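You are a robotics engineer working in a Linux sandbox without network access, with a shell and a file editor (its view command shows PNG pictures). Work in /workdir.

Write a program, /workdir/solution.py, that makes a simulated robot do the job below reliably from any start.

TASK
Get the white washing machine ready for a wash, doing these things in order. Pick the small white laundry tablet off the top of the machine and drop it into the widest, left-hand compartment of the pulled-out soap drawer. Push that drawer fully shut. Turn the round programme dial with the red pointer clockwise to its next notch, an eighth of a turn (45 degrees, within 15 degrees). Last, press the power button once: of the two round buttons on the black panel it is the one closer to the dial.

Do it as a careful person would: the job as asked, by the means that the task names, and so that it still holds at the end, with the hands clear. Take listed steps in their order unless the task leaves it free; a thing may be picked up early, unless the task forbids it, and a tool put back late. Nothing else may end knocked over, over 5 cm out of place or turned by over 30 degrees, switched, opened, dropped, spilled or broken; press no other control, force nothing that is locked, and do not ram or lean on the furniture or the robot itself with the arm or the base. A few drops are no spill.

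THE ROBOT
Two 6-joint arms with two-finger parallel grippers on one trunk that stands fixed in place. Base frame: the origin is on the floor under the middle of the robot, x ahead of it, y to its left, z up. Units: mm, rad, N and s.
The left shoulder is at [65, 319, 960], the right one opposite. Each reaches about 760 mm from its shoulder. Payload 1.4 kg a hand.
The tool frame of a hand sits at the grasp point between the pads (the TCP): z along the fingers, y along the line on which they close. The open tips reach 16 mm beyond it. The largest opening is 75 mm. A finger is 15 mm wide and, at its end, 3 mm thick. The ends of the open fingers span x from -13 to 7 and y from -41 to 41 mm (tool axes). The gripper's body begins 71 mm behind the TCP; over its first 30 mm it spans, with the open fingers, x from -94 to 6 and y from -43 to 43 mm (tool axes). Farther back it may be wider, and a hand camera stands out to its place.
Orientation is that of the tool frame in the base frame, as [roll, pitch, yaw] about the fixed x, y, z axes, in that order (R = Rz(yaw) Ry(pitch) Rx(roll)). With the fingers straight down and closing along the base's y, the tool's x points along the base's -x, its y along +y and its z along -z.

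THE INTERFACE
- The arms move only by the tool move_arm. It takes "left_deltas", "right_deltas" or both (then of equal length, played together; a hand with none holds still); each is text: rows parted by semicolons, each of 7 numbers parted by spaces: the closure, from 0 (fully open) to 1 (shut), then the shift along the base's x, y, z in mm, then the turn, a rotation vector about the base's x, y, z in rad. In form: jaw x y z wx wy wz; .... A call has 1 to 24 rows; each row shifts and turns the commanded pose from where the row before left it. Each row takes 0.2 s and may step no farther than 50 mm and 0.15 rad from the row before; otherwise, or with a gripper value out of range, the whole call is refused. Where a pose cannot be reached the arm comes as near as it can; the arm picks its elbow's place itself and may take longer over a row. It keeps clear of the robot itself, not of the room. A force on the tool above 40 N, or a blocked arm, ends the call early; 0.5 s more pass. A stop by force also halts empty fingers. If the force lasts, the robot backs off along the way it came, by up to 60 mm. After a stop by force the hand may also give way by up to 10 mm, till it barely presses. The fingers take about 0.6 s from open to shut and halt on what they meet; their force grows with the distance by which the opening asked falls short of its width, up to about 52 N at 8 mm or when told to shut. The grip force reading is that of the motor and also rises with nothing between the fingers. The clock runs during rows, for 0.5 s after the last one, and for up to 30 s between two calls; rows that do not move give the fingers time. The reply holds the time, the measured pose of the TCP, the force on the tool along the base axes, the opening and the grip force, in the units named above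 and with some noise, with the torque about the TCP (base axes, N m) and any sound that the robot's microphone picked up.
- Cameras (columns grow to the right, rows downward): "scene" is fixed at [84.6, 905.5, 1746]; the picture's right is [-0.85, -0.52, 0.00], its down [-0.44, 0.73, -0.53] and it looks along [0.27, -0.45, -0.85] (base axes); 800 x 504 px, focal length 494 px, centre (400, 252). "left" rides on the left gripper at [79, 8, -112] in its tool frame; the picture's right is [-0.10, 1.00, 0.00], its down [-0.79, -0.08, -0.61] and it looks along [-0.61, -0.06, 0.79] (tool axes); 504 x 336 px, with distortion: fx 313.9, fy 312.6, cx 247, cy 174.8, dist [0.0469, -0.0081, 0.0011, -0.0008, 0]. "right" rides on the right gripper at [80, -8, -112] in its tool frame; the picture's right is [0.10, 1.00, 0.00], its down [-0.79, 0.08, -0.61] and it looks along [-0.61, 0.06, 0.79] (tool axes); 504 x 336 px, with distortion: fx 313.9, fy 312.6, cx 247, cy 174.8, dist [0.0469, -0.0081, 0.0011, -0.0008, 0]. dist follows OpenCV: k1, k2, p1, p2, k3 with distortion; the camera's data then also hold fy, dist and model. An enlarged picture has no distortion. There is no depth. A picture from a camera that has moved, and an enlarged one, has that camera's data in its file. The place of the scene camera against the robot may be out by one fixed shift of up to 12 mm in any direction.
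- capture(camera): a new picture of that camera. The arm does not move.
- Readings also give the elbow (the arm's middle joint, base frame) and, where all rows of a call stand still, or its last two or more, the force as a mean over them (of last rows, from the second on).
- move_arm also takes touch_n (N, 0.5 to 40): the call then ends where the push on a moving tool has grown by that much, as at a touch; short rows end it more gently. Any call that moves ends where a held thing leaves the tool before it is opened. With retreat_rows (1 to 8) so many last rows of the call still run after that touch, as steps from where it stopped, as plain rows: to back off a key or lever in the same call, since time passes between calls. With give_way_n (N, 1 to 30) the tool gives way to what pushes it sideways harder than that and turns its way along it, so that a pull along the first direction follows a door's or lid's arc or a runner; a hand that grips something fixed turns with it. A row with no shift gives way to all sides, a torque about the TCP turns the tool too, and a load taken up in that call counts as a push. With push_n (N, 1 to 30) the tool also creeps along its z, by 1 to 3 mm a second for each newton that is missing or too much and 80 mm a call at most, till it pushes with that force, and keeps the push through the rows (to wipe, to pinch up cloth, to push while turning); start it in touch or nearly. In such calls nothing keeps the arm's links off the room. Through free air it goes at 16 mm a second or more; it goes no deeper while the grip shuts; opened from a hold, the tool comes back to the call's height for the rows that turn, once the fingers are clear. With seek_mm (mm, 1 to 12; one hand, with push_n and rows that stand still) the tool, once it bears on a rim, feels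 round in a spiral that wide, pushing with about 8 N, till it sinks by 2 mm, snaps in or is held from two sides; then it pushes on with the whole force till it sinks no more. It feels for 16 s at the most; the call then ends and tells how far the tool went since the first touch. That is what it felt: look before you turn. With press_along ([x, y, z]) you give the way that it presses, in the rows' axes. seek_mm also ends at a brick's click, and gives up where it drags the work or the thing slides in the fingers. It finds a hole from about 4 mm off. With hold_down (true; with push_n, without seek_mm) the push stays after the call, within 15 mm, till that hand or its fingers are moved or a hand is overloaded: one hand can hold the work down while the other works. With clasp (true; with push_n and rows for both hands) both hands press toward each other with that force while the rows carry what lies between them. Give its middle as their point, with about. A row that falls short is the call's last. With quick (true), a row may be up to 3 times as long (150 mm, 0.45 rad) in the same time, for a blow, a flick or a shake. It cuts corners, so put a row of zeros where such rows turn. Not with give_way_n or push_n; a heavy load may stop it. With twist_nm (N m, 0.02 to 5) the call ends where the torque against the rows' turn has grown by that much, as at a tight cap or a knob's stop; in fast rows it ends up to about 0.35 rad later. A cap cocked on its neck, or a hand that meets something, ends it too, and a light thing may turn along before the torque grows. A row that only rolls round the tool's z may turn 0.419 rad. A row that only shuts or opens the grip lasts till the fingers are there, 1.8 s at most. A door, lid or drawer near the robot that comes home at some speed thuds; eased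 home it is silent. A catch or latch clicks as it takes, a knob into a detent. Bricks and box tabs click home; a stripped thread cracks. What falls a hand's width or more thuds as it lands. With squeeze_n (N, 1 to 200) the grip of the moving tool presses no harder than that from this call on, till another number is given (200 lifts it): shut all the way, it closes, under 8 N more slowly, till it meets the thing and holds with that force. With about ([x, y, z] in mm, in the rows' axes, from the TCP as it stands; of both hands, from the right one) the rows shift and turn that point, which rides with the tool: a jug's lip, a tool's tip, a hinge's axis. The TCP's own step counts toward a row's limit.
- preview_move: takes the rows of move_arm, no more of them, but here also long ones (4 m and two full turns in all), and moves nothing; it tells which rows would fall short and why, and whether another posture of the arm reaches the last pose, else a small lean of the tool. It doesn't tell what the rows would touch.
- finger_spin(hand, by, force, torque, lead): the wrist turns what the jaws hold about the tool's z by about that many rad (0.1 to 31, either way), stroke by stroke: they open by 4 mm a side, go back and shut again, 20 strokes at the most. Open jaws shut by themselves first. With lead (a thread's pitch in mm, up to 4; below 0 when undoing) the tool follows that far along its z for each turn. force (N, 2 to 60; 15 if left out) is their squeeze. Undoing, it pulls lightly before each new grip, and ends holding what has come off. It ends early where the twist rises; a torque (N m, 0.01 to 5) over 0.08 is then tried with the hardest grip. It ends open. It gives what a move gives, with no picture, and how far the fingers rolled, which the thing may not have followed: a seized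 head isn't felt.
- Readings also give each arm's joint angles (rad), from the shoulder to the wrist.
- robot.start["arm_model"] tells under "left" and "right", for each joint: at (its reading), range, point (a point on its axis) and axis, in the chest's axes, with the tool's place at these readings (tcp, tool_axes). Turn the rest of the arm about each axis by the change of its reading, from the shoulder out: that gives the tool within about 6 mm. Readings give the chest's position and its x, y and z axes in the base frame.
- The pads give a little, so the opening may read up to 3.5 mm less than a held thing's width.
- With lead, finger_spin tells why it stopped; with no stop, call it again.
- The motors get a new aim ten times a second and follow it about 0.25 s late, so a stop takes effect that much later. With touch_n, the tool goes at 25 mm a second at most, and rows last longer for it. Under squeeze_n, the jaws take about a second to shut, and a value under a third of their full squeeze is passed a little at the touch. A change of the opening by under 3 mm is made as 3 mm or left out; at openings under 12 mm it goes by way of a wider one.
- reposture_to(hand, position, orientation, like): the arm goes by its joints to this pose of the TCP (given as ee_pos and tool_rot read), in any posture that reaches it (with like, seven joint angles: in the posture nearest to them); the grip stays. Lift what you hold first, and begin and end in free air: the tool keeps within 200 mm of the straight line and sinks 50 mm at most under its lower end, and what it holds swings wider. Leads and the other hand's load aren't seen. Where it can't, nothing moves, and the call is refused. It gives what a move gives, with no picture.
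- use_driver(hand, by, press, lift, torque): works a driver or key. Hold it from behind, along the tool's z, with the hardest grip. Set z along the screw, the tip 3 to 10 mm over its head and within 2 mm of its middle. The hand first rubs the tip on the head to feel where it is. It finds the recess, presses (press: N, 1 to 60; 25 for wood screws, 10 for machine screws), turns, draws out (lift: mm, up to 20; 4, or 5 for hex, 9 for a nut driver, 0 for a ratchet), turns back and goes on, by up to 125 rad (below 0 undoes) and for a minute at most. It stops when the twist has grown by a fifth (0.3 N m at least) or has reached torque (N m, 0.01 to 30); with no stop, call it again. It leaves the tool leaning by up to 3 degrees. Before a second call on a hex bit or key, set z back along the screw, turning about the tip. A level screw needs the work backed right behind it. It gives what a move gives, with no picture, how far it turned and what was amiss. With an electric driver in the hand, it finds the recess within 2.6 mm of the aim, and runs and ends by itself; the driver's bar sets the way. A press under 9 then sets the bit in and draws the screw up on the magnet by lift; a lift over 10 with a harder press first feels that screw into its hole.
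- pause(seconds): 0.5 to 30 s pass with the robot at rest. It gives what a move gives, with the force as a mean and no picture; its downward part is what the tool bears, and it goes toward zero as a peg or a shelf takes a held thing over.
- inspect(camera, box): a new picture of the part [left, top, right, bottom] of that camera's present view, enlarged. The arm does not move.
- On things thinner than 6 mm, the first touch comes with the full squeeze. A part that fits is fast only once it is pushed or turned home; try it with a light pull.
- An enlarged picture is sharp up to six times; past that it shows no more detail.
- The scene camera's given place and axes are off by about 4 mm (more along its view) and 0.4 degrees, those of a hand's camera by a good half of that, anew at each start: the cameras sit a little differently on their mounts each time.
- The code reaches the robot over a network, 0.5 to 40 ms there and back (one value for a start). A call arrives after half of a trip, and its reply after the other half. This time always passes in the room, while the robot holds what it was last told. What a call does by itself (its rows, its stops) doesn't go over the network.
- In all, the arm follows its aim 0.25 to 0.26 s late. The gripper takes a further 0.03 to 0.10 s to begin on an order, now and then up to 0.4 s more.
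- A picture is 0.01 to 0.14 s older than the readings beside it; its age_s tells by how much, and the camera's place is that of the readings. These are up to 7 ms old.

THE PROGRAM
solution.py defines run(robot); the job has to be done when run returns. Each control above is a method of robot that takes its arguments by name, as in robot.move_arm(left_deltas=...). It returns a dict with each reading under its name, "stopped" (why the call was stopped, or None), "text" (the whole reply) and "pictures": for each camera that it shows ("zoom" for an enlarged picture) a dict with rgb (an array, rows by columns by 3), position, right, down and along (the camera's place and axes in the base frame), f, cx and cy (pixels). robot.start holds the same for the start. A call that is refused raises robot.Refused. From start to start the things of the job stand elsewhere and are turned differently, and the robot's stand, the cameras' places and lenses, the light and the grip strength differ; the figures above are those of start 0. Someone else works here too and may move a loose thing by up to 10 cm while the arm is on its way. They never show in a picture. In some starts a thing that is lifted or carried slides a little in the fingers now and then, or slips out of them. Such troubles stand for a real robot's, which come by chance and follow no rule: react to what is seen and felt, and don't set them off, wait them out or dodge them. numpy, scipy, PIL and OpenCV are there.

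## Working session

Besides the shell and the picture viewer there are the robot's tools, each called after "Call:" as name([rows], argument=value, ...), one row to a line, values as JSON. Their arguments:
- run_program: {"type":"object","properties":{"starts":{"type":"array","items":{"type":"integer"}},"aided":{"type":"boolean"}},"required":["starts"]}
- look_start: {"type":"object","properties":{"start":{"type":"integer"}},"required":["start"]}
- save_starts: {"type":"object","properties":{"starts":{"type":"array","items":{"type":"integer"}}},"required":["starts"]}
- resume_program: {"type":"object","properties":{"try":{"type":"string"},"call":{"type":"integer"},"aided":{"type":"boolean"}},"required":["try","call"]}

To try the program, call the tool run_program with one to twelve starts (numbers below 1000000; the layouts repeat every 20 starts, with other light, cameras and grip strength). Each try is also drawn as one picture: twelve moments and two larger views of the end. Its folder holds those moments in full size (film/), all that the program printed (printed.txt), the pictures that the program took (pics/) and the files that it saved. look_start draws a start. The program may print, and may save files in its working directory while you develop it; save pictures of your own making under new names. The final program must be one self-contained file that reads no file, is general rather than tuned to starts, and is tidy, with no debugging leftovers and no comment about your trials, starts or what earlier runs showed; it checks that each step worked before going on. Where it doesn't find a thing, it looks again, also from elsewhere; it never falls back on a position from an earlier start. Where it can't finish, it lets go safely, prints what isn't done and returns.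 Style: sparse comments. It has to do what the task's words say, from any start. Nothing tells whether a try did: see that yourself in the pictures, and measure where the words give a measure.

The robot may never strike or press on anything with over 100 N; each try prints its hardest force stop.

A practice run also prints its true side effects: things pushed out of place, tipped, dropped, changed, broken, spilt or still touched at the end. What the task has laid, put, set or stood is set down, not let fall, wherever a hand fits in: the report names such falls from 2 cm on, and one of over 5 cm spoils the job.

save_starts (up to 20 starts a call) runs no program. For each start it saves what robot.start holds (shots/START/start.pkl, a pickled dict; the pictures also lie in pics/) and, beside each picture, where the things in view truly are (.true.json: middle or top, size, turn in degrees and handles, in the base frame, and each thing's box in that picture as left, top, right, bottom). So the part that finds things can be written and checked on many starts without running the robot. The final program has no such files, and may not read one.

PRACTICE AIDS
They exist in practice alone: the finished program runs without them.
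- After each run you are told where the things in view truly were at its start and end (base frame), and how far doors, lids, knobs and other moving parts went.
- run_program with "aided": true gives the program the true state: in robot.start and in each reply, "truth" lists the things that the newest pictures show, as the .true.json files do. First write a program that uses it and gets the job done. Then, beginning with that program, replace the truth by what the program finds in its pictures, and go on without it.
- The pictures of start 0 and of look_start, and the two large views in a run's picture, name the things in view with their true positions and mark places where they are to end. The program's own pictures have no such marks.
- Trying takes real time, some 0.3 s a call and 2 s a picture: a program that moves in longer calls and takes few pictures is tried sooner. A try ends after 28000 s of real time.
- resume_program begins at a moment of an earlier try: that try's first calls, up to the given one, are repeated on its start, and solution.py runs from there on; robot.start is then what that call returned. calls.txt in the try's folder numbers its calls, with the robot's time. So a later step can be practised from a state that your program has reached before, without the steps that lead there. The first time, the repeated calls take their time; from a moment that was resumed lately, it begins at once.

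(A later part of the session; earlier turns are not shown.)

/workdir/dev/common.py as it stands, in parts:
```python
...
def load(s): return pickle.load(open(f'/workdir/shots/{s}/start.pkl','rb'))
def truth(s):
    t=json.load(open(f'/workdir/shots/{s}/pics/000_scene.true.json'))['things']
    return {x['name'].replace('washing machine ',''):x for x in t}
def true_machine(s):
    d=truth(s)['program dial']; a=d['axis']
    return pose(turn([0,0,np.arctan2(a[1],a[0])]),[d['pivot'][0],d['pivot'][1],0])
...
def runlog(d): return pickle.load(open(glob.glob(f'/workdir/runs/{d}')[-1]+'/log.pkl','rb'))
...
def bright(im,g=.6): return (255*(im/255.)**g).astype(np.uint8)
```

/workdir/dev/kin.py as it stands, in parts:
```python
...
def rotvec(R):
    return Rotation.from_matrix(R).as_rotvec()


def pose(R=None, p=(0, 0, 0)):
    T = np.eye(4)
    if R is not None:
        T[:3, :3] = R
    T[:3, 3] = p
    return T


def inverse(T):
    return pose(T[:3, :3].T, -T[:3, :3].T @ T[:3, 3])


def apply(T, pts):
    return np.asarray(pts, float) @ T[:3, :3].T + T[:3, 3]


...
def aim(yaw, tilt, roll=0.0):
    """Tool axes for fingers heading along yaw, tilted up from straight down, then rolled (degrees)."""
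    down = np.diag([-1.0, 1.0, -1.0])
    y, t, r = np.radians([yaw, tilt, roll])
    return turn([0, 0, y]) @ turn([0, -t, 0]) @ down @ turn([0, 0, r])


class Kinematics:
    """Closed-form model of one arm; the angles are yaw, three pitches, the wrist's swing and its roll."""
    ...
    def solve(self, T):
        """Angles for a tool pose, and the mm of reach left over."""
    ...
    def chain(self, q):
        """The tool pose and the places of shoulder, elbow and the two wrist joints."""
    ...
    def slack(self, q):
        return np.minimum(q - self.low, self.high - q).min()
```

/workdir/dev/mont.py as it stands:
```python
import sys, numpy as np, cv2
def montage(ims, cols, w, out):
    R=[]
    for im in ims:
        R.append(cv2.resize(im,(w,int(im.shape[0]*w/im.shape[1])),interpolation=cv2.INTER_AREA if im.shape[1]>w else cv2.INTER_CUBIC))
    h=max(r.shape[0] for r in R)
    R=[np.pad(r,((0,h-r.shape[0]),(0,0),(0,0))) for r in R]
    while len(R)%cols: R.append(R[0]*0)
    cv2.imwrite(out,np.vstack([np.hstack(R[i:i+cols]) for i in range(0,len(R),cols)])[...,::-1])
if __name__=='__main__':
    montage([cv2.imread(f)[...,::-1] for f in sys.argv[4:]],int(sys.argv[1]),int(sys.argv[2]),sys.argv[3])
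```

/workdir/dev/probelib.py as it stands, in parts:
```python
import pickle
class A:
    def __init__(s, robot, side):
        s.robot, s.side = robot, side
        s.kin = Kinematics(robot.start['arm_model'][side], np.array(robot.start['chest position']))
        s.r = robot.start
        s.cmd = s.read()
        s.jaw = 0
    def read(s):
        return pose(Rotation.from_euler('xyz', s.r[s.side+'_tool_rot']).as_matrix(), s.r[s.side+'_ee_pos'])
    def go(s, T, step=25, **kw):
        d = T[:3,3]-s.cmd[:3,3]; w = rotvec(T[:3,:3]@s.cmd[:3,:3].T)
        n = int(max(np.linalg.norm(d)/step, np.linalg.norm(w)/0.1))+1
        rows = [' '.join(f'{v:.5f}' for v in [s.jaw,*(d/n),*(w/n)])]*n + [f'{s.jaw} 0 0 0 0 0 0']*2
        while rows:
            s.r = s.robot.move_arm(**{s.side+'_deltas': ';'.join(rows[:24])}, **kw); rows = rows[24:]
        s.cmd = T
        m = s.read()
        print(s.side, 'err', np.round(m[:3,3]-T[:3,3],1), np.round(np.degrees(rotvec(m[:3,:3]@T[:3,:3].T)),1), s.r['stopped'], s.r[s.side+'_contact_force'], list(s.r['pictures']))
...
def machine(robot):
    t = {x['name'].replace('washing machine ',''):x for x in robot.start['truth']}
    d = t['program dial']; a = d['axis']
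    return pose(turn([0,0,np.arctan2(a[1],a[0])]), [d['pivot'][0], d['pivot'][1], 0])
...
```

View /tmp/a.png

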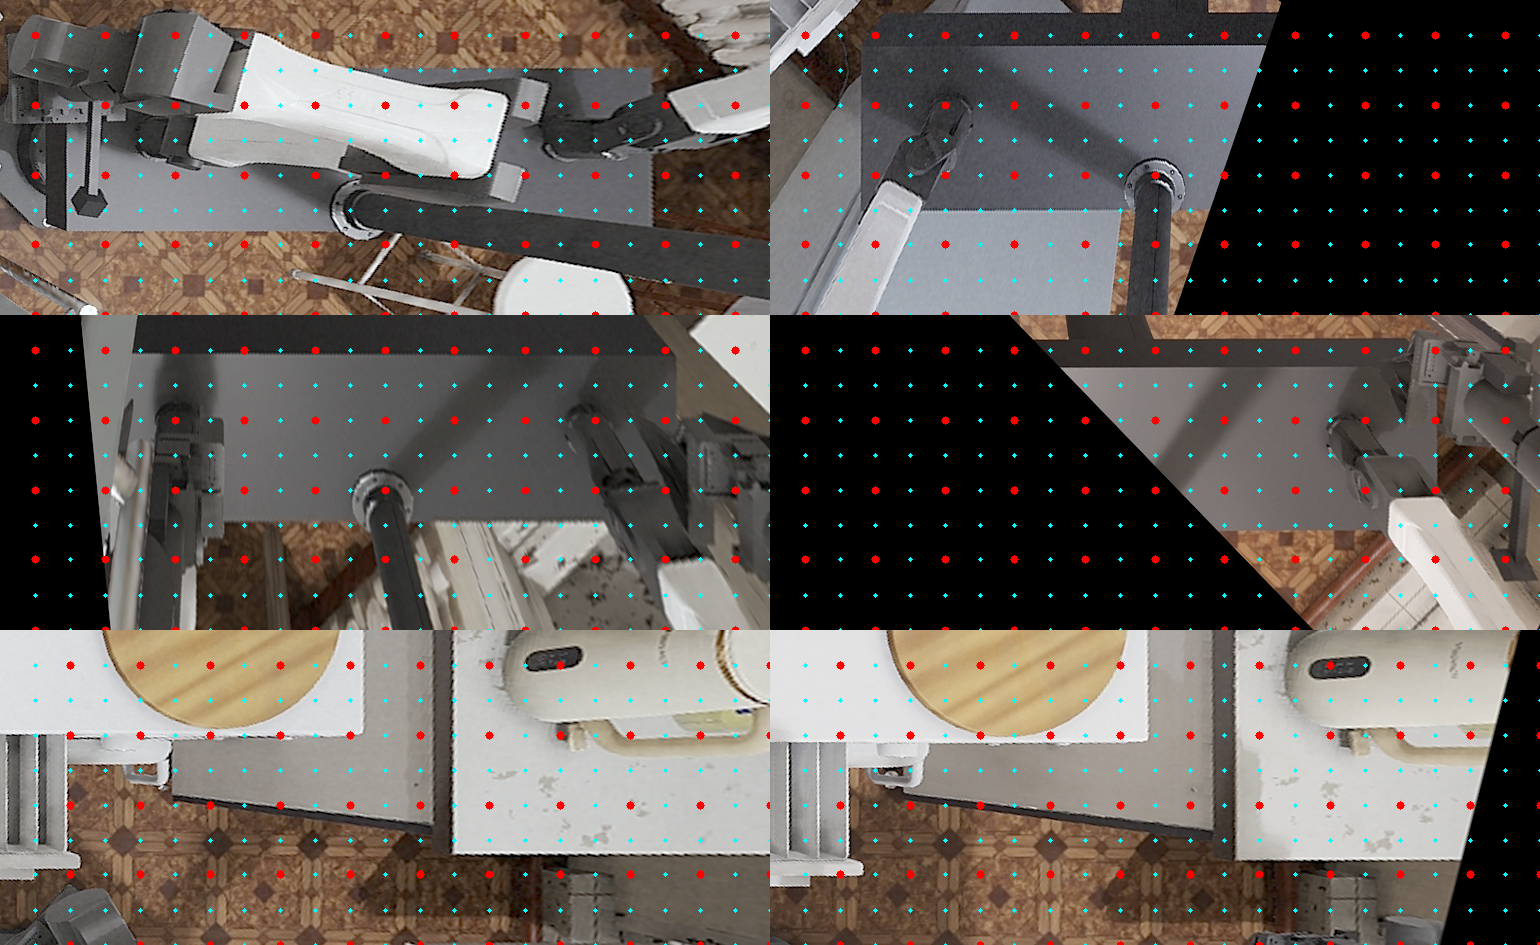

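```bash
cd /workdir/dev && cat > motion.py <<'EOF'


# Machine frame: origin on the floor under the dial's foot, x into the machine, y to the left, z up.
TOP = 850.0
BODY = ((-5, -300, 0), (500, 300, TOP))
FIXED = [BODY,
         ((5, -270, TOP), (345, 72, 868)),  # things lying on the top
         ((300, -300, TOP), (500, 200, 920)),
         ((-24, -28, 748), (0, 28, 804)),  # dial
         ((-105, -280, 150), (0, 250, 680)),  # door
         ((-190, -1500, 0), (600, -435, 830)),  # furniture to the right and left
         ((-50, -1500, 0), (600, -500, 1500)),
         ((-1300, 375, 0), (-470, 1200, 2000)),
         ((-545, 315, 700), (-480, 380, 1500))]
STAND = [((-60, -420, 830), (180, 420, 885)), ((-70, -70, 0), (70, 70, 830)), ((-35, -35, 885), (35, 35, 1900))]


def drawer_boxes(out):
    """Walls, floor, front plate and lip of the drawer when it stands out by so many mm."""
    boxes = [((25, 92, 738), (200, 181, 814)), ((25, 265, 738), (200, 270, 814)), ((25, 92, 735), (200, 270, 741)),
             ((1, 77, 725), (25, 293, 823)), ((-25, 125, 750), (1, 243, 767))]
    return [(np.subtract(lo, (out, 0, 0)), np.subtract(hi, (out, 0, 0))) for lo, hi in boxes]


def box_distance(pts, boxes):
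    lo, hi = np.array(boxes, float).transpose(1, 0, 2)
    d = np.maximum(lo - pts[:, None], pts[:, None] - hi)
    return (np.linalg.norm(np.maximum(d, 0), axis=2) + np.minimum(d.max(2), 0)).min(1)


def hand_balls(opening, side):
    """Balls (x, y, z, radius; tool frame) that cover the hand. The first eight are the fingers' ends."""
    w, cam = opening / 2, 8 if side == "left" else -8
    balls = [(x, s * (w + y), z, r) for x, y, z, r in ((4, 2, 13, 3), (-6, 2, 13, 3), (2, 4, -5, 4), (-14, 4, -5, 4))
             for s in (-1, 1)]
    balls += [(x, s * (w + y), z, r) for s in (-1, 1) for x, y, z, r in
              ((0, 8, -28, 7), (-30, 10, -25, 10), (-3, 12, -55, 10), (-45, 22, -58, 14), (-84, 12, -58, 12))]
    balls += [(x, y, -85, 18) for x in (-12, -45, -78) for y in (-36, 0, 36)]
    balls += [(-44, 0, -125, 34), (25, cam, -122, 8), (55, cam, -122, 8), (85, cam, -120, 17)]
    return np.array(balls, float)


class Room:
    """How far an arm keeps from the machine, its neighbours, the stand and the other arm."""

    def __init__(self, machine):
        self.machine, self.out, self.arms = machine, 190.0, []

    def gap(self, arm, q, opening, tips=True):
        balls = arm.balls(q, opening)[0 if tips else 8:]
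        pts, radii = balls[:, :3], balls[:, 3]
        near = np.minimum(box_distance(apply(inverse(self.machine), pts), FIXED + drawer_boxes(self.out)),
                          box_distance(pts, STAND))
        for other in self.arms:
            keep = other.parked if other is not arm else other.foot
            near = np.minimum(near, (np.linalg.norm(pts[:, None] - keep[:, :3], axis=2) - keep[:, 3]).min(1))
        return (near - radii).min()

    def path(self, arm, start, goal, opening, margin=25.0):
        """Joint angles from start to goal that keep the margin, or what the two ends allow; None if there is no way."""
        ends = [self.gap(arm, q, opening) for q in (start, goal)]
        weight = np.array([500, 500, 400, 250, 200, 120])

        def free(a, b):
            n = int(np.linalg.norm((b - a) * weight) / 15) + 2
            for t in sorted(np.arange(1, n) / n, key=lambda t: abs(t - 0.5)):
                q = a + t * (b - a)
                need = min(margin, *(g - 2 + 0.15 * np.linalg.norm((q - e) * weight) for g, e in zip(ends, (start, goal))))
                if self.gap(arm, q, opening) < need:
                    return False
            return True

        if free(start, goal):
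            return [start, goal]
        rng = np.random.default_rng(0)
        trees = [[start]], [[goal]]
        for i in range(600):
            via = start + rng.random() * (goal - start) + rng.normal(0, 0.15 + i / 900, 6) * [0.6, 1, 1, 1, 0.6, 0.6]
            if arm.kin.slack(via) < 0.1 or via[2] < 0.2 or self.gap(arm, via, opening) < margin:
                continue
            links = []
            for tree in trees:
                nearest = min(tree, key=lambda way: np.linalg.norm((way[-1] - via) * weight))
                links.append(next((way for way in (tree[0], nearest) if free(way[-1], via)), None))
            if all(links):
                return links[0] + [via] + links[1][::-1]
            for tree, way in zip(trees, links):
                if way:
                    tree.append(way + [via])
        return None


class Arm:
    def __init__(self, robot, side, room):
        self.robot, self.side, self.room = robot, side, room
        self.kin = Kinematics(robot.start["arm_model"][side], np.array(robot.start["chest position"]))
        self.foot = np.array([[*self.kin.base, 45.0]])
        self.take(robot.start)
        self.aimed, self.jaw = self.read, 0.0
        room.arms.append(self)

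    def take(self, reply):
        self.reply = reply
        rot = Rotation.from_euler("xyz", reply[self.side + "_tool_rot"]).as_matrix()
        self.read = pose(rot, reply[self.side + "_ee_pos"])
        self.q = self.kin.solve(self.read)[0]
        self.width = reply[self.side + "_width"]
        self.force = np.array(reply.get(self.side + "_mean force", reply[self.side + "_contact_force"]))
        self.parked = self.balls(self.q, self.width)

    def balls(self, q, opening):
        T, (_, elbow, neck, wrist) = self.kin.chain(q)
        balls = hand_balls(opening, self.side)
        balls[:, :3] = apply(T, balls[:, :3])
        links = [[*(elbow + t * (neck - elbow)), 42] for t in (0, 0.25, 0.5, 0.75, 1)] + [[*wrist, 42]]
        return np.vstack([balls, links])

    def play(self, poses, rest=2, **options):
        """Send the commanded pose through these poses; returns why it was stopped, if it was."""
        rows = []
        for T in list(poses) + [poses[-1] if len(poses) else self.aimed] * rest:
            step = [*(T[:3, 3] - self.aimed[:3, 3]), *rotvec(T[:3, :3] @ self.aimed[:3, :3].T)]
            rows.append(" ".join(f"{v:.5f}" for v in [self.jaw, *step]))
            self.aimed = T
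        for i in range(0, len(rows), 24):
            self.take(self.robot.move_arm(**{self.side + "_deltas": "; ".join(rows[i:i + 24])}, **options))
            if self.reply["stopped"]:
                self.aimed = self.read
                return self.reply["stopped"]
        return None

    def by_joints(self, way, step=30.0, **options):
        poses = []
        for a, b in zip(way, way[1:]):
            fine = [self.kin.chain(a + t * (b - a))[0] for t in np.linspace(0, 1, 11)]
            n = int(10 * max(spread(A, B, step) for A, B in zip(fine, fine[1:]))) + 1
            poses += [self.kin.chain(a + (b - a) * (i + 1) / n)[0] for i in range(n)]
        return self.play(poses, **options)

    def travel(self, T):
        goal = self.kin.solve(T)[0]
        way = self.room.path(self, self.q, goal, 75 * (1 - self.jaw))
        if way is None:
            return "no way"
        return self.by_joints([self.kin.solve(self.aimed)[0]] + way[1:])


def spread(A, B, step):
    """Rows needed between two poses."""
    return max(np.linalg.norm(B[:3, 3] - A[:3, 3]) / step, np.linalg.norm(rotvec(B[:3, :3] @ A[:3, :3].T)) / 0.12)
EOF
cat > t2.py <<'EOF'
from common import *
exec(open('motion.py').read())
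class R: pass
for s in range(20):
    r=R(); r.start=load(s); M=true_machine(s); room=Room(M); arms=[Arm(r,h,room) for h in('left','right')]
    t=truth(s)['laundry tablet']; p=np.array(t['centre']); hd=np.degrees(np.arctan2(M[1,0],M[0,0]))
    arm=min(arms,key=lambda a:np.linalg.norm(a.kin.base-p))
    rad=np.degrees(np.arctan2(*(p-arm.kin.base)[1::-1]))
    out=[]
    for dy in range(-45,46,5):
        best=None
        for th in range(0,75,1):
            Rm=aim(rad+dy,th); tip=np.array([*p[:2],851])+aim(rad+dy,90)[:,2]*(7*np.cos(np.radians(th))*-1+8*np.sin(np.radians(th)))
            T=pose(Rm,tip-Rm@[7,0,16]); q,left=arm.kin.solve(T)
            if left>3 and arm.kin.slack(q)>.05: best=(th,room.gap(arm,q,60,False),box_distance(apply(inverse(M)@T,[[85,8,-120]]),FIXED+drawer_boxes(190))[0]-17);break
        if best and dy%15==0: out.append(f'{dy:3d}:{best[0]:2d}/{best[2]:3.0f}')
    print(s,arm.side[0],'start gaps',[round(room.gap(a,a.q,75)) for a in arms],'want',round((t['yaw']-rad+45)%90-45),' '.join(out))
EOF
python3 t2.py
```

```text
0 l start gaps [140, 161] want -7 -45:39/ 67 -30:33/ 69 -15:31/ 73   0:30/ 71  15:31/ 64  30:33/ 56  45:39/ 41
1 l start gaps [104, 112] want 40 -45:71/ 82 -30:59/ 57 -15:53/ 44   0:52/ 42  15:53/ 47  30:59/ 23  45:71/ -9
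2 r start gaps [13, 147] want -41 -45:47/ 56 -30:39/ 77 -15:36/ 84   0:35/ 82  15:36/ 58  30:39/ 30  45:47/  2
3 l start gaps [155, 161] want -23 -45:22/ 82 -30:20/ 85 -15:19/ 87   0:18/ 89  15:19/ 87  30:20/ 85  45:22/ 81
4 r start gaps [11, 163] want -39 -45:71/-31 -30:58/-10 -15:53/  4   0:51/ -8  15:53/-14  30:58/-24  45:71/-45
5 l start gaps [121, 112] want -11 -45:72/-10 -30:59/ 26 -15:54/ 46   0:52/ 42  15:54/ 37  30:59/ 23  45:72/ 10
6 l start gaps [153, 48] want -25 -30:62/ -4 -15:56/  9   0:55/ 10  15:56/ -1  30:62/-21
7 l start gaps [142, 86] want 3 -30:73/ 20 -15:65/ 14   0:63/ 16  15:65/ 14  30:73/-15
8 l start gaps [141, 86] want -28 -45:52/ 73 -30:44/ 68 -15:40/ 73   0:39/ 75  15:40/ 74  30:44/ 64  45:52/ 42
9 l start gaps [135, 48] want -5 -30:63/ -8 -15:57/  5   0:55/  7  15:57/ -4  30:63/-24
10 l start gaps [142, 86] want -37 -45:67/  4 -30:56/ 34 -15:51/ 52   0:49/ 50  15:51/ 45  30:56/ 31  45:67/ 15
11 l start gaps [142, 161] want -35 -45:22/ 81 -30:20/ 85 -15:19/ 87   0:18/ 89  15:19/ 87  30:20/ 77  45:22/ 64
12 l start gaps [101, 132] want 0 -30:64/ 30 -15:58/ 26   0:56/ 41  15:58/ 27  30:64/ 10
13 l start gaps [101, 112] want 11 -30:67/ 52 -15:61/ 28   0:59/ 24  15:61/ 35  30:67/  2
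14 l start gaps [141, 161] want 33 -45:28/ 67 -30:25/ 74 -15:23/ 79   0:23/ 79  15:23/ 79  30:25/ 65  45:28/ 50
15 l start gaps [53, 134] want 14 -45:72/ 51 -30:59/ 41 -15:54/ 37   0:52/ 48  15:54/ 39  30:59/ 23  45:71/ -9
16 r start gaps [28, 164] want -36 -30:68/ -1 -15:61/  6   0:59/-13  15:61/-18  30:68/-37
17 l start gaps [121, 112] want 17 -45:71/ 40 -30:59/ 32 -15:53/ 40   0:52/ 46  15:53/ 40  30:59/ 23  45:71/ -9
18 l start gaps [100, 112] want -3 -30:64/ 28 -15:58/ 26   0:56/ 43  15:58/ 27  30:64/ 10
19 l start gaps [98, 98] want 28 -30:72/-11 -15:64/ 19   0:62/ 21  15:64/ 10  30:72/-12
```

```bash
cd /workdir/dev && python3 - <<'EOF'
s=open('motion.py').read()
s=s.replace("""         ((5, -270, TOP), (345, 72, 868)),  # things lying on the top
""","""         ((5, -270, TOP), (345, -10, 868)), ((50, -10, TOP), (290, 35, 868)), ((95, 35, TOP), (250, 68, 868)),  # board
""")
open('motion.py','w').write(s)
s=open('probelib.py').read()
s=s[:s.index('class A:')]+s[s.index('LOG=[]'):]
open('probelib.py','w').write(s)
EOF
cat > probe4.py <<'EOF'
def best(room, arm, p, want_yaw, want_tilt, opening=75, gap=25):
    cands=[]
    for yaw in range(-90,91,10):
        for tilt in range(0,96,5):
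            T=room.machine@pose(aim(yaw,tilt),p); q,left=arm.kin.solve(T)
            if left>8 and arm.kin.slack(q)>.12: cands.append((abs(yaw-want_yaw)+abs(tilt-want_tilt),yaw,tilt))
    for c,yaw,tilt in sorted(cands):
        T=room.machine@pose(aim(yaw,tilt),p)
        if room.gap(arm,arm.kin.solve(T)[0],opening)>gap: return T,yaw,tilt
    return None,0,0
def run(robot):
    M = machine(robot); keep('start', robot.start)
    room=Room(M); arms=[Arm(robot,h,room) for h in('left','right')]
    t=apply(inverse(M),[x for x in robot.start['truth'] if 'tablet' in x['name']][0]['centre'])
    home={a.side:a.read for a in arms}
    last=None
    for p,yaw,tilt in [(t+[-70,0,90],0,20),(t+[-30,0,50],0,40),([-90,224,900],0,20),([-90,224,860],15,30),([-260,185,860],0,40),([-150,0,860],0,50),([-80,-20,790],0,80),([-130,-150,820],0,50),([-50,-155,760],0,80)]:
        arm=min(arms,key=lambda a:np.linalg.norm(a.kin.base-apply(M,np.array(p)*[0,1,1])))
        if last and last is not arm: last.travel(home[last.side])
        last=arm
        T,yaw,tilt=best(room,arm,p,yaw,tilt)
        if T is None: print('none',p); continue
        r=arm.travel(T)
        print(arm.side[0],np.round(p),yaw,tilt,r or '',np.round(np.degrees(arm.kin.solve(arm.aimed)[0]-arm.q),2),np.round(arm.read[:3,3]-T[:3,3],1))
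        keep('view',dict(side=arm.side,read=arm.read,aimed=arm.aimed,q=arm.q,pic=robot.capture(camera=arm.side)['pictures'][arm.side],width=arm.width,force=arm.force))
EOF
cat kin.py motion.py probelib.py probe4.py > ../solution.py
```

```text
(no output)
```

Call:
run_program(starts=[3,4,19], aided=true)

```text
start 3: the program ran to its end; ended at 22 s after 18 calls; force stops 0; side effects: none; picture: runs/005_start3/film.png
truly, at the start (base frame, mm): laundry tablet middle [337.0, 770.0, 858.0], turned -54.0 degrees; washing machine soap drawer inside top [214.0, 616.0, 741.0], turned -45.0 degrees; washing machine soap drawer middle [229.0, 569.0, 770.0], slid to 190.0 (shut 0.0, open 200.0); washing machine program dial middle [426.0, 511.0, 776.0], turned to 0.0 degrees (shut 0.0, open 315.0); washing machine power button middle [541.0, 407.0, 760.0], slid to -0.0 (shut 0.0, open 2.0)
truly, at the end (base frame, mm): laundry tablet middle [337.0, 770.0, 858.0], turned -54.0 degrees; washing machine soap drawer inside top [214.0, 616.0, 741.0], turned -45.0 degrees; washing machine soap drawer middle [229.0, 569.0, 770.0], slid to 190.0 (shut 0.0, open 200.0); washing machine program dial middle [426.0, 511.0, 776.0], turned to 0.0 degrees (shut 0.0, open 315.0); washing machine power button middle [541.0, 407.0, 760.0], slid to -0.0 (shut 0.0, open 2.0); washing machine start button middle [616.0, 333.0, 760.0], slid to -0.0 (shut 0.0, open 2.0); round wooden board middle [624.0, 569.0, 858.0], turned -15.0 degrees; washing machine door middle [437.0, 511.0, 442.0], turned to 0.0 degrees (shut 0.0, open 130.0)
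truly, parts that move: washing machine soap drawer slides from 0 (shut) to 200 (open) mm: 190 at the start, 190 to 190 on the way, 190 at the end; washing machine program dial turns from 0 (shut) to 315 (open) degrees: 0 at the start, 0 to 0 on the way, 0 at the end; washing machine power button slides from 0 (shut) to 2 (open) mm: -0 at the start, -0 to -0 on the way, -0 at the end; washer water lever turns from 0 (shut) to 90 (open) degrees: 0 at the start, 0 to 0 on the way, 0 at the end; washing machine door turns from 0 (shut) to 130 (open) degrees: 0 at the start, 0 to 0 on the way, 0 at the end; washing machine start button slides from 0 (shut) to 2 (open) mm: -0 at the start, -0 to -0 on the way, -0 at the end
l [ 40. 246. 948.] 0 20  [-0.14  0.87 -0.65 -0.35 -0.38 -0.46] [-4.  -2.   3.4]
l [ 80. 246. 908.] 0 40  [ 0.29 -0.83  0.67 -0.66 -0.8  -0.19] [ 0.2  0.  -4.6]
l [-90 224 900] 0 20  [ 0.26 -0.59  0.43  0.31 -0.08  0.27] [ 2.6  2.  -1.1]
l [-90 224 860] 10 30  [ 0.25 -0.49  0.51 -0.63  0.04 -0.36] [ 1.1 -0.8 -1.1]
l [-260  185  860] 30 0  [0.78 0.61 0.2  0.01 0.21 0.36] [3.9 1.1 2.3]
l [-150    0  860] 0 40  [-0.18  0.44  0.73 -1.23  0.32 -0.2 ] [0.6 0.3 3.6]
l [-80 -20 790] 0 65  [-0.07  0.36  0.41 -0.79  0.21  0.76] [ 2.4 -0.1  1. ]
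l [-130 -150  820] 0 50  [-0.16 -0.78 -0.32  0.24  0.58 -0.13] [-3.1  0.1 -6.6]
l [ -50 -155  760] 0 75  [ 0.39  0.55 -0.18 -0.38 -0.03  0.36] [ 0.7 -3.1  2.3]

start 4: the program ran to its end; ended at 23 s after 18 calls; force stops 0; side effects: none; picture: runs/005_start4/film.png
truly, at the start (base frame, mm): laundry tablet middle [748.0, -355.0, 858.0], turned 136.0 degrees; washing machine soap drawer inside top [616.0, -143.0, 741.0], turned -135.0 degrees; washing machine soap drawer middle [569.0, -158.0, 770.0], slid to 190.0 (shut 0.0, open 200.0); washing machine program dial middle [511.0, -355.0, 776.0], turned to 0.0 degrees (shut 0.0, open 315.0); washing machine power button middle [407.0, -471.0, 760.0], slid to -0.0 (shut 0.0, open 2.0); fridge freezer door middle [286.0, 454.0, 1238.0], turned to 0.0 degrees (shut 0.0, open 112.0); washing machine start button middle [333.0, -545.0, 760.0], slid to -0.0 (shut 0.0, open 2.0); round wooden board middle [569.0, -554.0, 858.0], turned -105.0 degrees
truly, at the end (base frame, mm): laundry tablet middle [748.0, -355.0, 858.0], turned 136.0 degrees; washing machine soap drawer inside top [616.0, -143.0, 741.0], turned -135.0 degrees; washing machine soap drawer middle [569.0, -158.0, 770.0], slid to 190.0 (shut 0.0, open 200.0); washing machine program dial middle [511.0, -355.0, 776.0], turned to 0.0 degrees (shut 0.0, open 315.0); washing machine power button middle [407.0, -471.0, 760.0], slid to -0.0 (shut 0.0, open 2.0); washing machine start button middle [333.0, -545.0, 760.0], slid to -0.0 (shut 0.0, open 2.0); round wooden board middle [569.0, -554.0, 858.0], turned -105.0 degrees; fridge freezer door middle [286.0, 454.0, 1238.0], turned to 0.0 degrees (shut 0.0, open 112.0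); washing machine door middle [511.0, -366.0, 442.0], turned to 0.0 degrees (shut 0.0, open 130.0)
truly, parts that move: washing machine soap drawer slides from 0 (shut) to 200 (open) mm: 190 at the start, 190 to 190 on the way, 190 at the end; washing machine program dial turns from 0 (shut) to 315 (open) degrees: 0 at the start, 0 to 0 on the way, 0 at the end; washing machine power button slides from 0 (shut) to 2 (open) mm: -0 at the start, -0 to -0 on the way, -0 at the end; fridge freezer door turns from 0 (shut) to 112 (open) degrees: 0 at the start, 0 to 0 on the way, 0 at the end; washing machine start button slides from 0 (shut) to 2 (open) mm: -0 at the start, -0 to -0 on the way, -0 at the end; washer water lever turns from 0 (shut) to 90 (open) degrees: 0 at the start, 0 to 0 on the way, 0 at the end; washing machine door turns from 0 (shut) to 130 (open) degrees: 0 at the start, 0 to 0 on the way, 0 at the end
r [ 87. 168. 948.] 0 65  [ 0.06  1.1  -0.87  0.36 -0.51  0.5 ] [-0.9  0.1  6. ]
r [127. 168. 908.] 10 60  [ 0.01  1.49 -1.6   0.64  0.24 -0.15] [-1.8 -0.7  7.3]
r [-90 224 900] 10 40  [ 0.1  -0.38 -1.35  0.96 -0.2   0.43] [ -1.2  -1.1 -10.2]
r [-90 224 860] 20 35  [-0.13 -0.81 -0.05 -0.13  0.3  -0.29] [-2.2 -0.1 -8.1]
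r [-260  185  860] 0 40  [ 0.03  0.63  0.62 -0.11  0.43  0.32] [3.4 1.  8.3]
r [-150    0  860] 0 50  [-0.34 -0.77  0.47 -0.41 -0.26 -0.47] [-0.  3. -3.]
r [-80 -20 790] 0 80  [ 0.16  0.55  0.23 -0.21  0.49 -0.29] [ 1.8 -1.2  3.8]
r [-130 -150  820] -10 50  [-0.43 -0.19  0.59 -0.45  0.57  0.25] [2.1 0.4 1.7]
r [ -50 -155  760] 0 55  [-0.38  0.51 -0.34 -0.36  0.5  -0.3 ] [-1.4  1.4  1.1]

start 19: the program ran to its end; ended at 31 s after 20 calls; force stops 0; side effects: none; picture: runs/005_start19/film.png
truly, at the start (base frame, mm): laundry tablet middle [788.0, 304.0, 858.0], turned 118.0 degrees; washing machine soap drawer inside top [637.0, 334.0, 741.0], turned -90.0 degrees; washing machine soap drawer middle [614.0, 290.0, 770.0], slid to 190.0 (shut 0.0, open 200.0); washing machine program dial middle [713.0, 110.0, 776.0], turned to 0.0 degrees (shut 0.0, open 315.0); washing machine power button middle [721.0, -45.0, 760.0], slid to -0.0 (shut 0.0, open 2.0)
truly, at the end (base frame, mm): laundry tablet middle [788.0, 304.0, 858.0], turned 118.0 degrees; washing machine soap drawer inside top [637.0, 334.0, 741.0], turned -90.0 degrees; washing machine soap drawer middle [614.0, 290.0, 770.0], slid to 190.0 (shut 0.0, open 200.0); washing machine program dial middle [713.0, 110.0, 776.0], turned to 0.0 degrees (shut 0.0, open 315.0); washing machine power button middle [721.0, -45.0, 760.0], slid to -0.0 (shut 0.0, open 2.0); washing machine start button middle [721.0, -150.0, 760.0], slid to -0.0 (shut 0.0, open 2.0); round wooden board middle [894.0, 11.0, 858.0], turned -60.0 degrees; washing machine door middle [720.0, 103.0, 442.0], turned to 0.0 degrees (shut 0.0, open 130.0)
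truly, parts that move: washing machine soap drawer slides from 0 (shut) to 200 (open) mm: 190 at the start, 190 to 190 on the way, 190 at the end; washing machine program dial turns from 0 (shut) to 315 (open) degrees: 0 at the start, 0 to 0 on the way, 0 at the end; washing machine power button slides from 0 (shut) to 2 (open) mm: -0 at the start, -0 to -0 on the way, -0 at the end; washing machine start button slides from 0 (shut) to 2 (open) mm: -0 at the start, -0 to -0 on the way, -0 at the end; washing machine door turns from 0 (shut) to 130 (open) degrees: 0 at the start, 0 to 0 on the way, 0 at the end
l [ -5. 194. 948.] 0 55  [ 0.07  1.15 -0.97 -0.68 -0.12  0.39] [-4.7 -0.8  3.5]
l [ 35. 194. 908.] 0 60  [ 0.03  0.45 -0.37 -0.09 -0.08  0.06] [-0.9 -0.2  2.2]
l [-90 224 900] 0 30  [ 0.19  0.55 -2.67  1.35 -0.11  0.16] [-3.6 -1.9 -8.3]
l [-90 224 860] 10 30  [-0.32  0.3  -0.92  0.25  0.69 -0.26] [-2.5  1.3 -2.1]
l [-260  185  860] 0 40  [-0.24 -0.27  0.42 -0.96  0.06  0.2 ] [-1.4  1.4 -1.4]
l [-150    0  860] 0 50  [-0.67  1.1  -0.71 -0.48  1.08 -0.65] [-1.8  5.   3.8]
l [-80 -20 790] 0 80  [-0.37  0.72 -0.24 -0.95  0.54  0.37] [0.8 2.2 2.3]
r [-130 -150  820] 0 50  [-0.32  0.47  0.32 -0.72 -0.39 -0.5 ] [-1.5  4.6  4.7]
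r [ -50 -155  760] 0 80  [-0.17  1.18 -0.94 -0.55 -0.34 -0.3 ] [-1.8  2.4  4.8]
```

```bash
cd /workdir/dev && python3 -c "
from common import *
ims=[]
for s in (3,4,19):
    ims+=[r['pic']['rgb'][::-1,::-1] for t,r in runlog(f'005_start{s}') if t=='view']
montage(ims,5,400,'/tmp/a.png')
"
```

```text
(no output)
```

View /tmp/a.png

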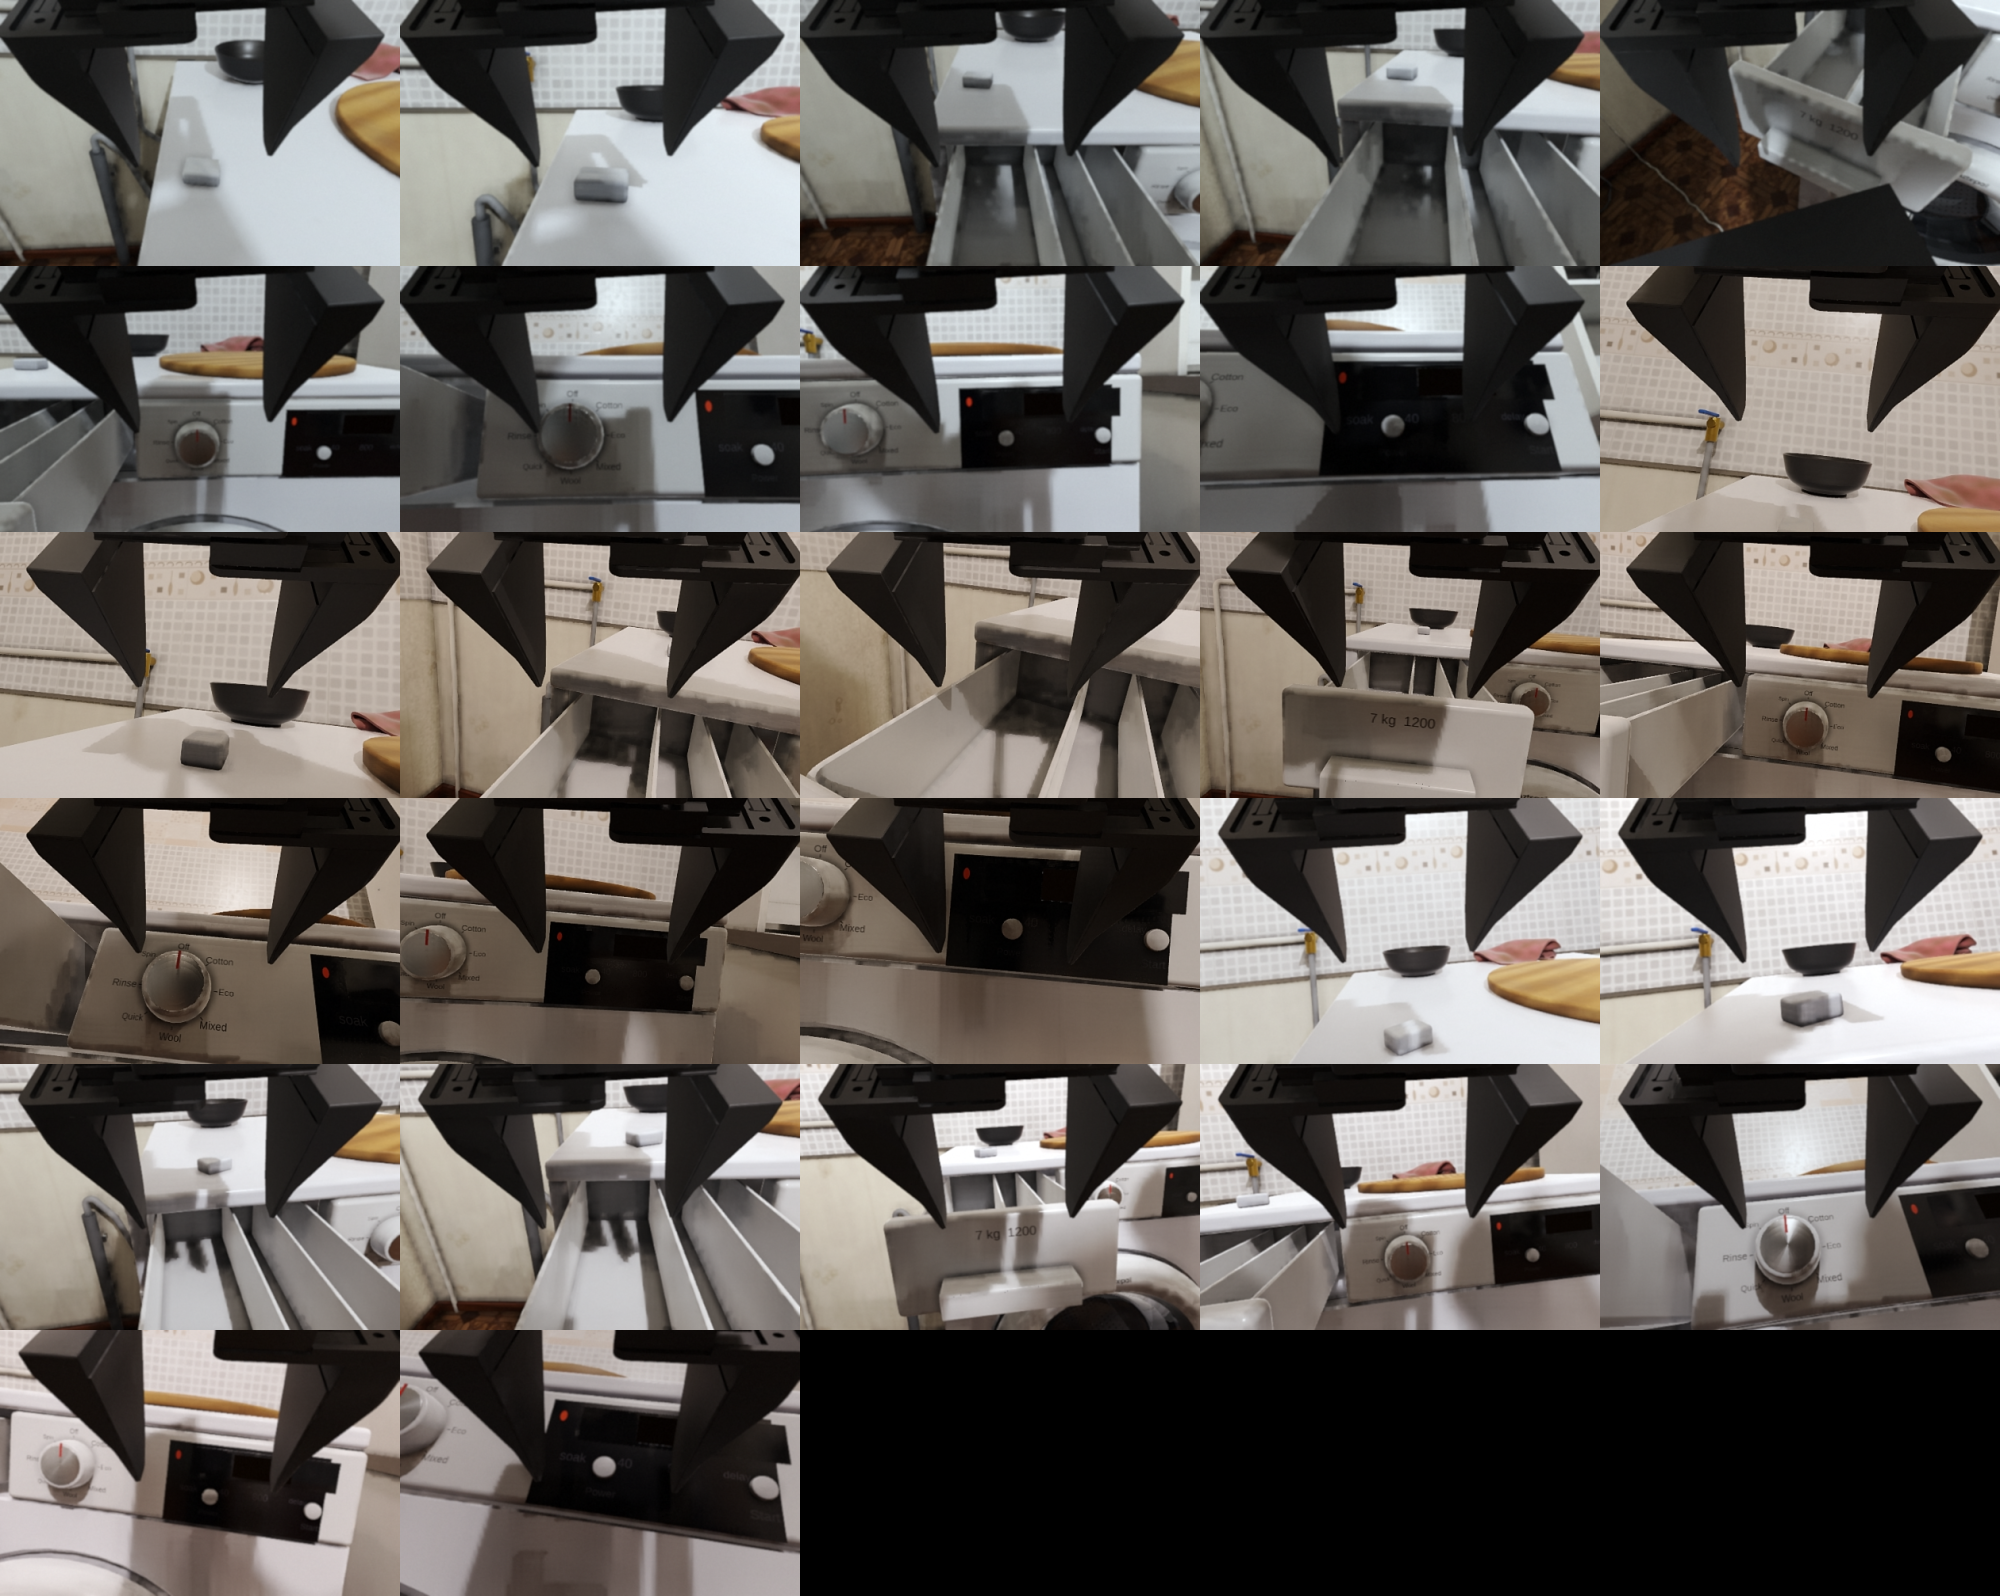

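```bash
cd /workdir/dev && python3 -c "
from common import *
V=[r for t,r in runlog('005_start19') if t=='view']
L=runlog('004_start15')
ims=[bright(V[0]['pic']['rgb'],.55),bright(L[-1][1]['pictures']['left']['rgb'],.55)]
montage(ims,2,1008,'/tmp/a.png')
"
```

```text
(no output)
```

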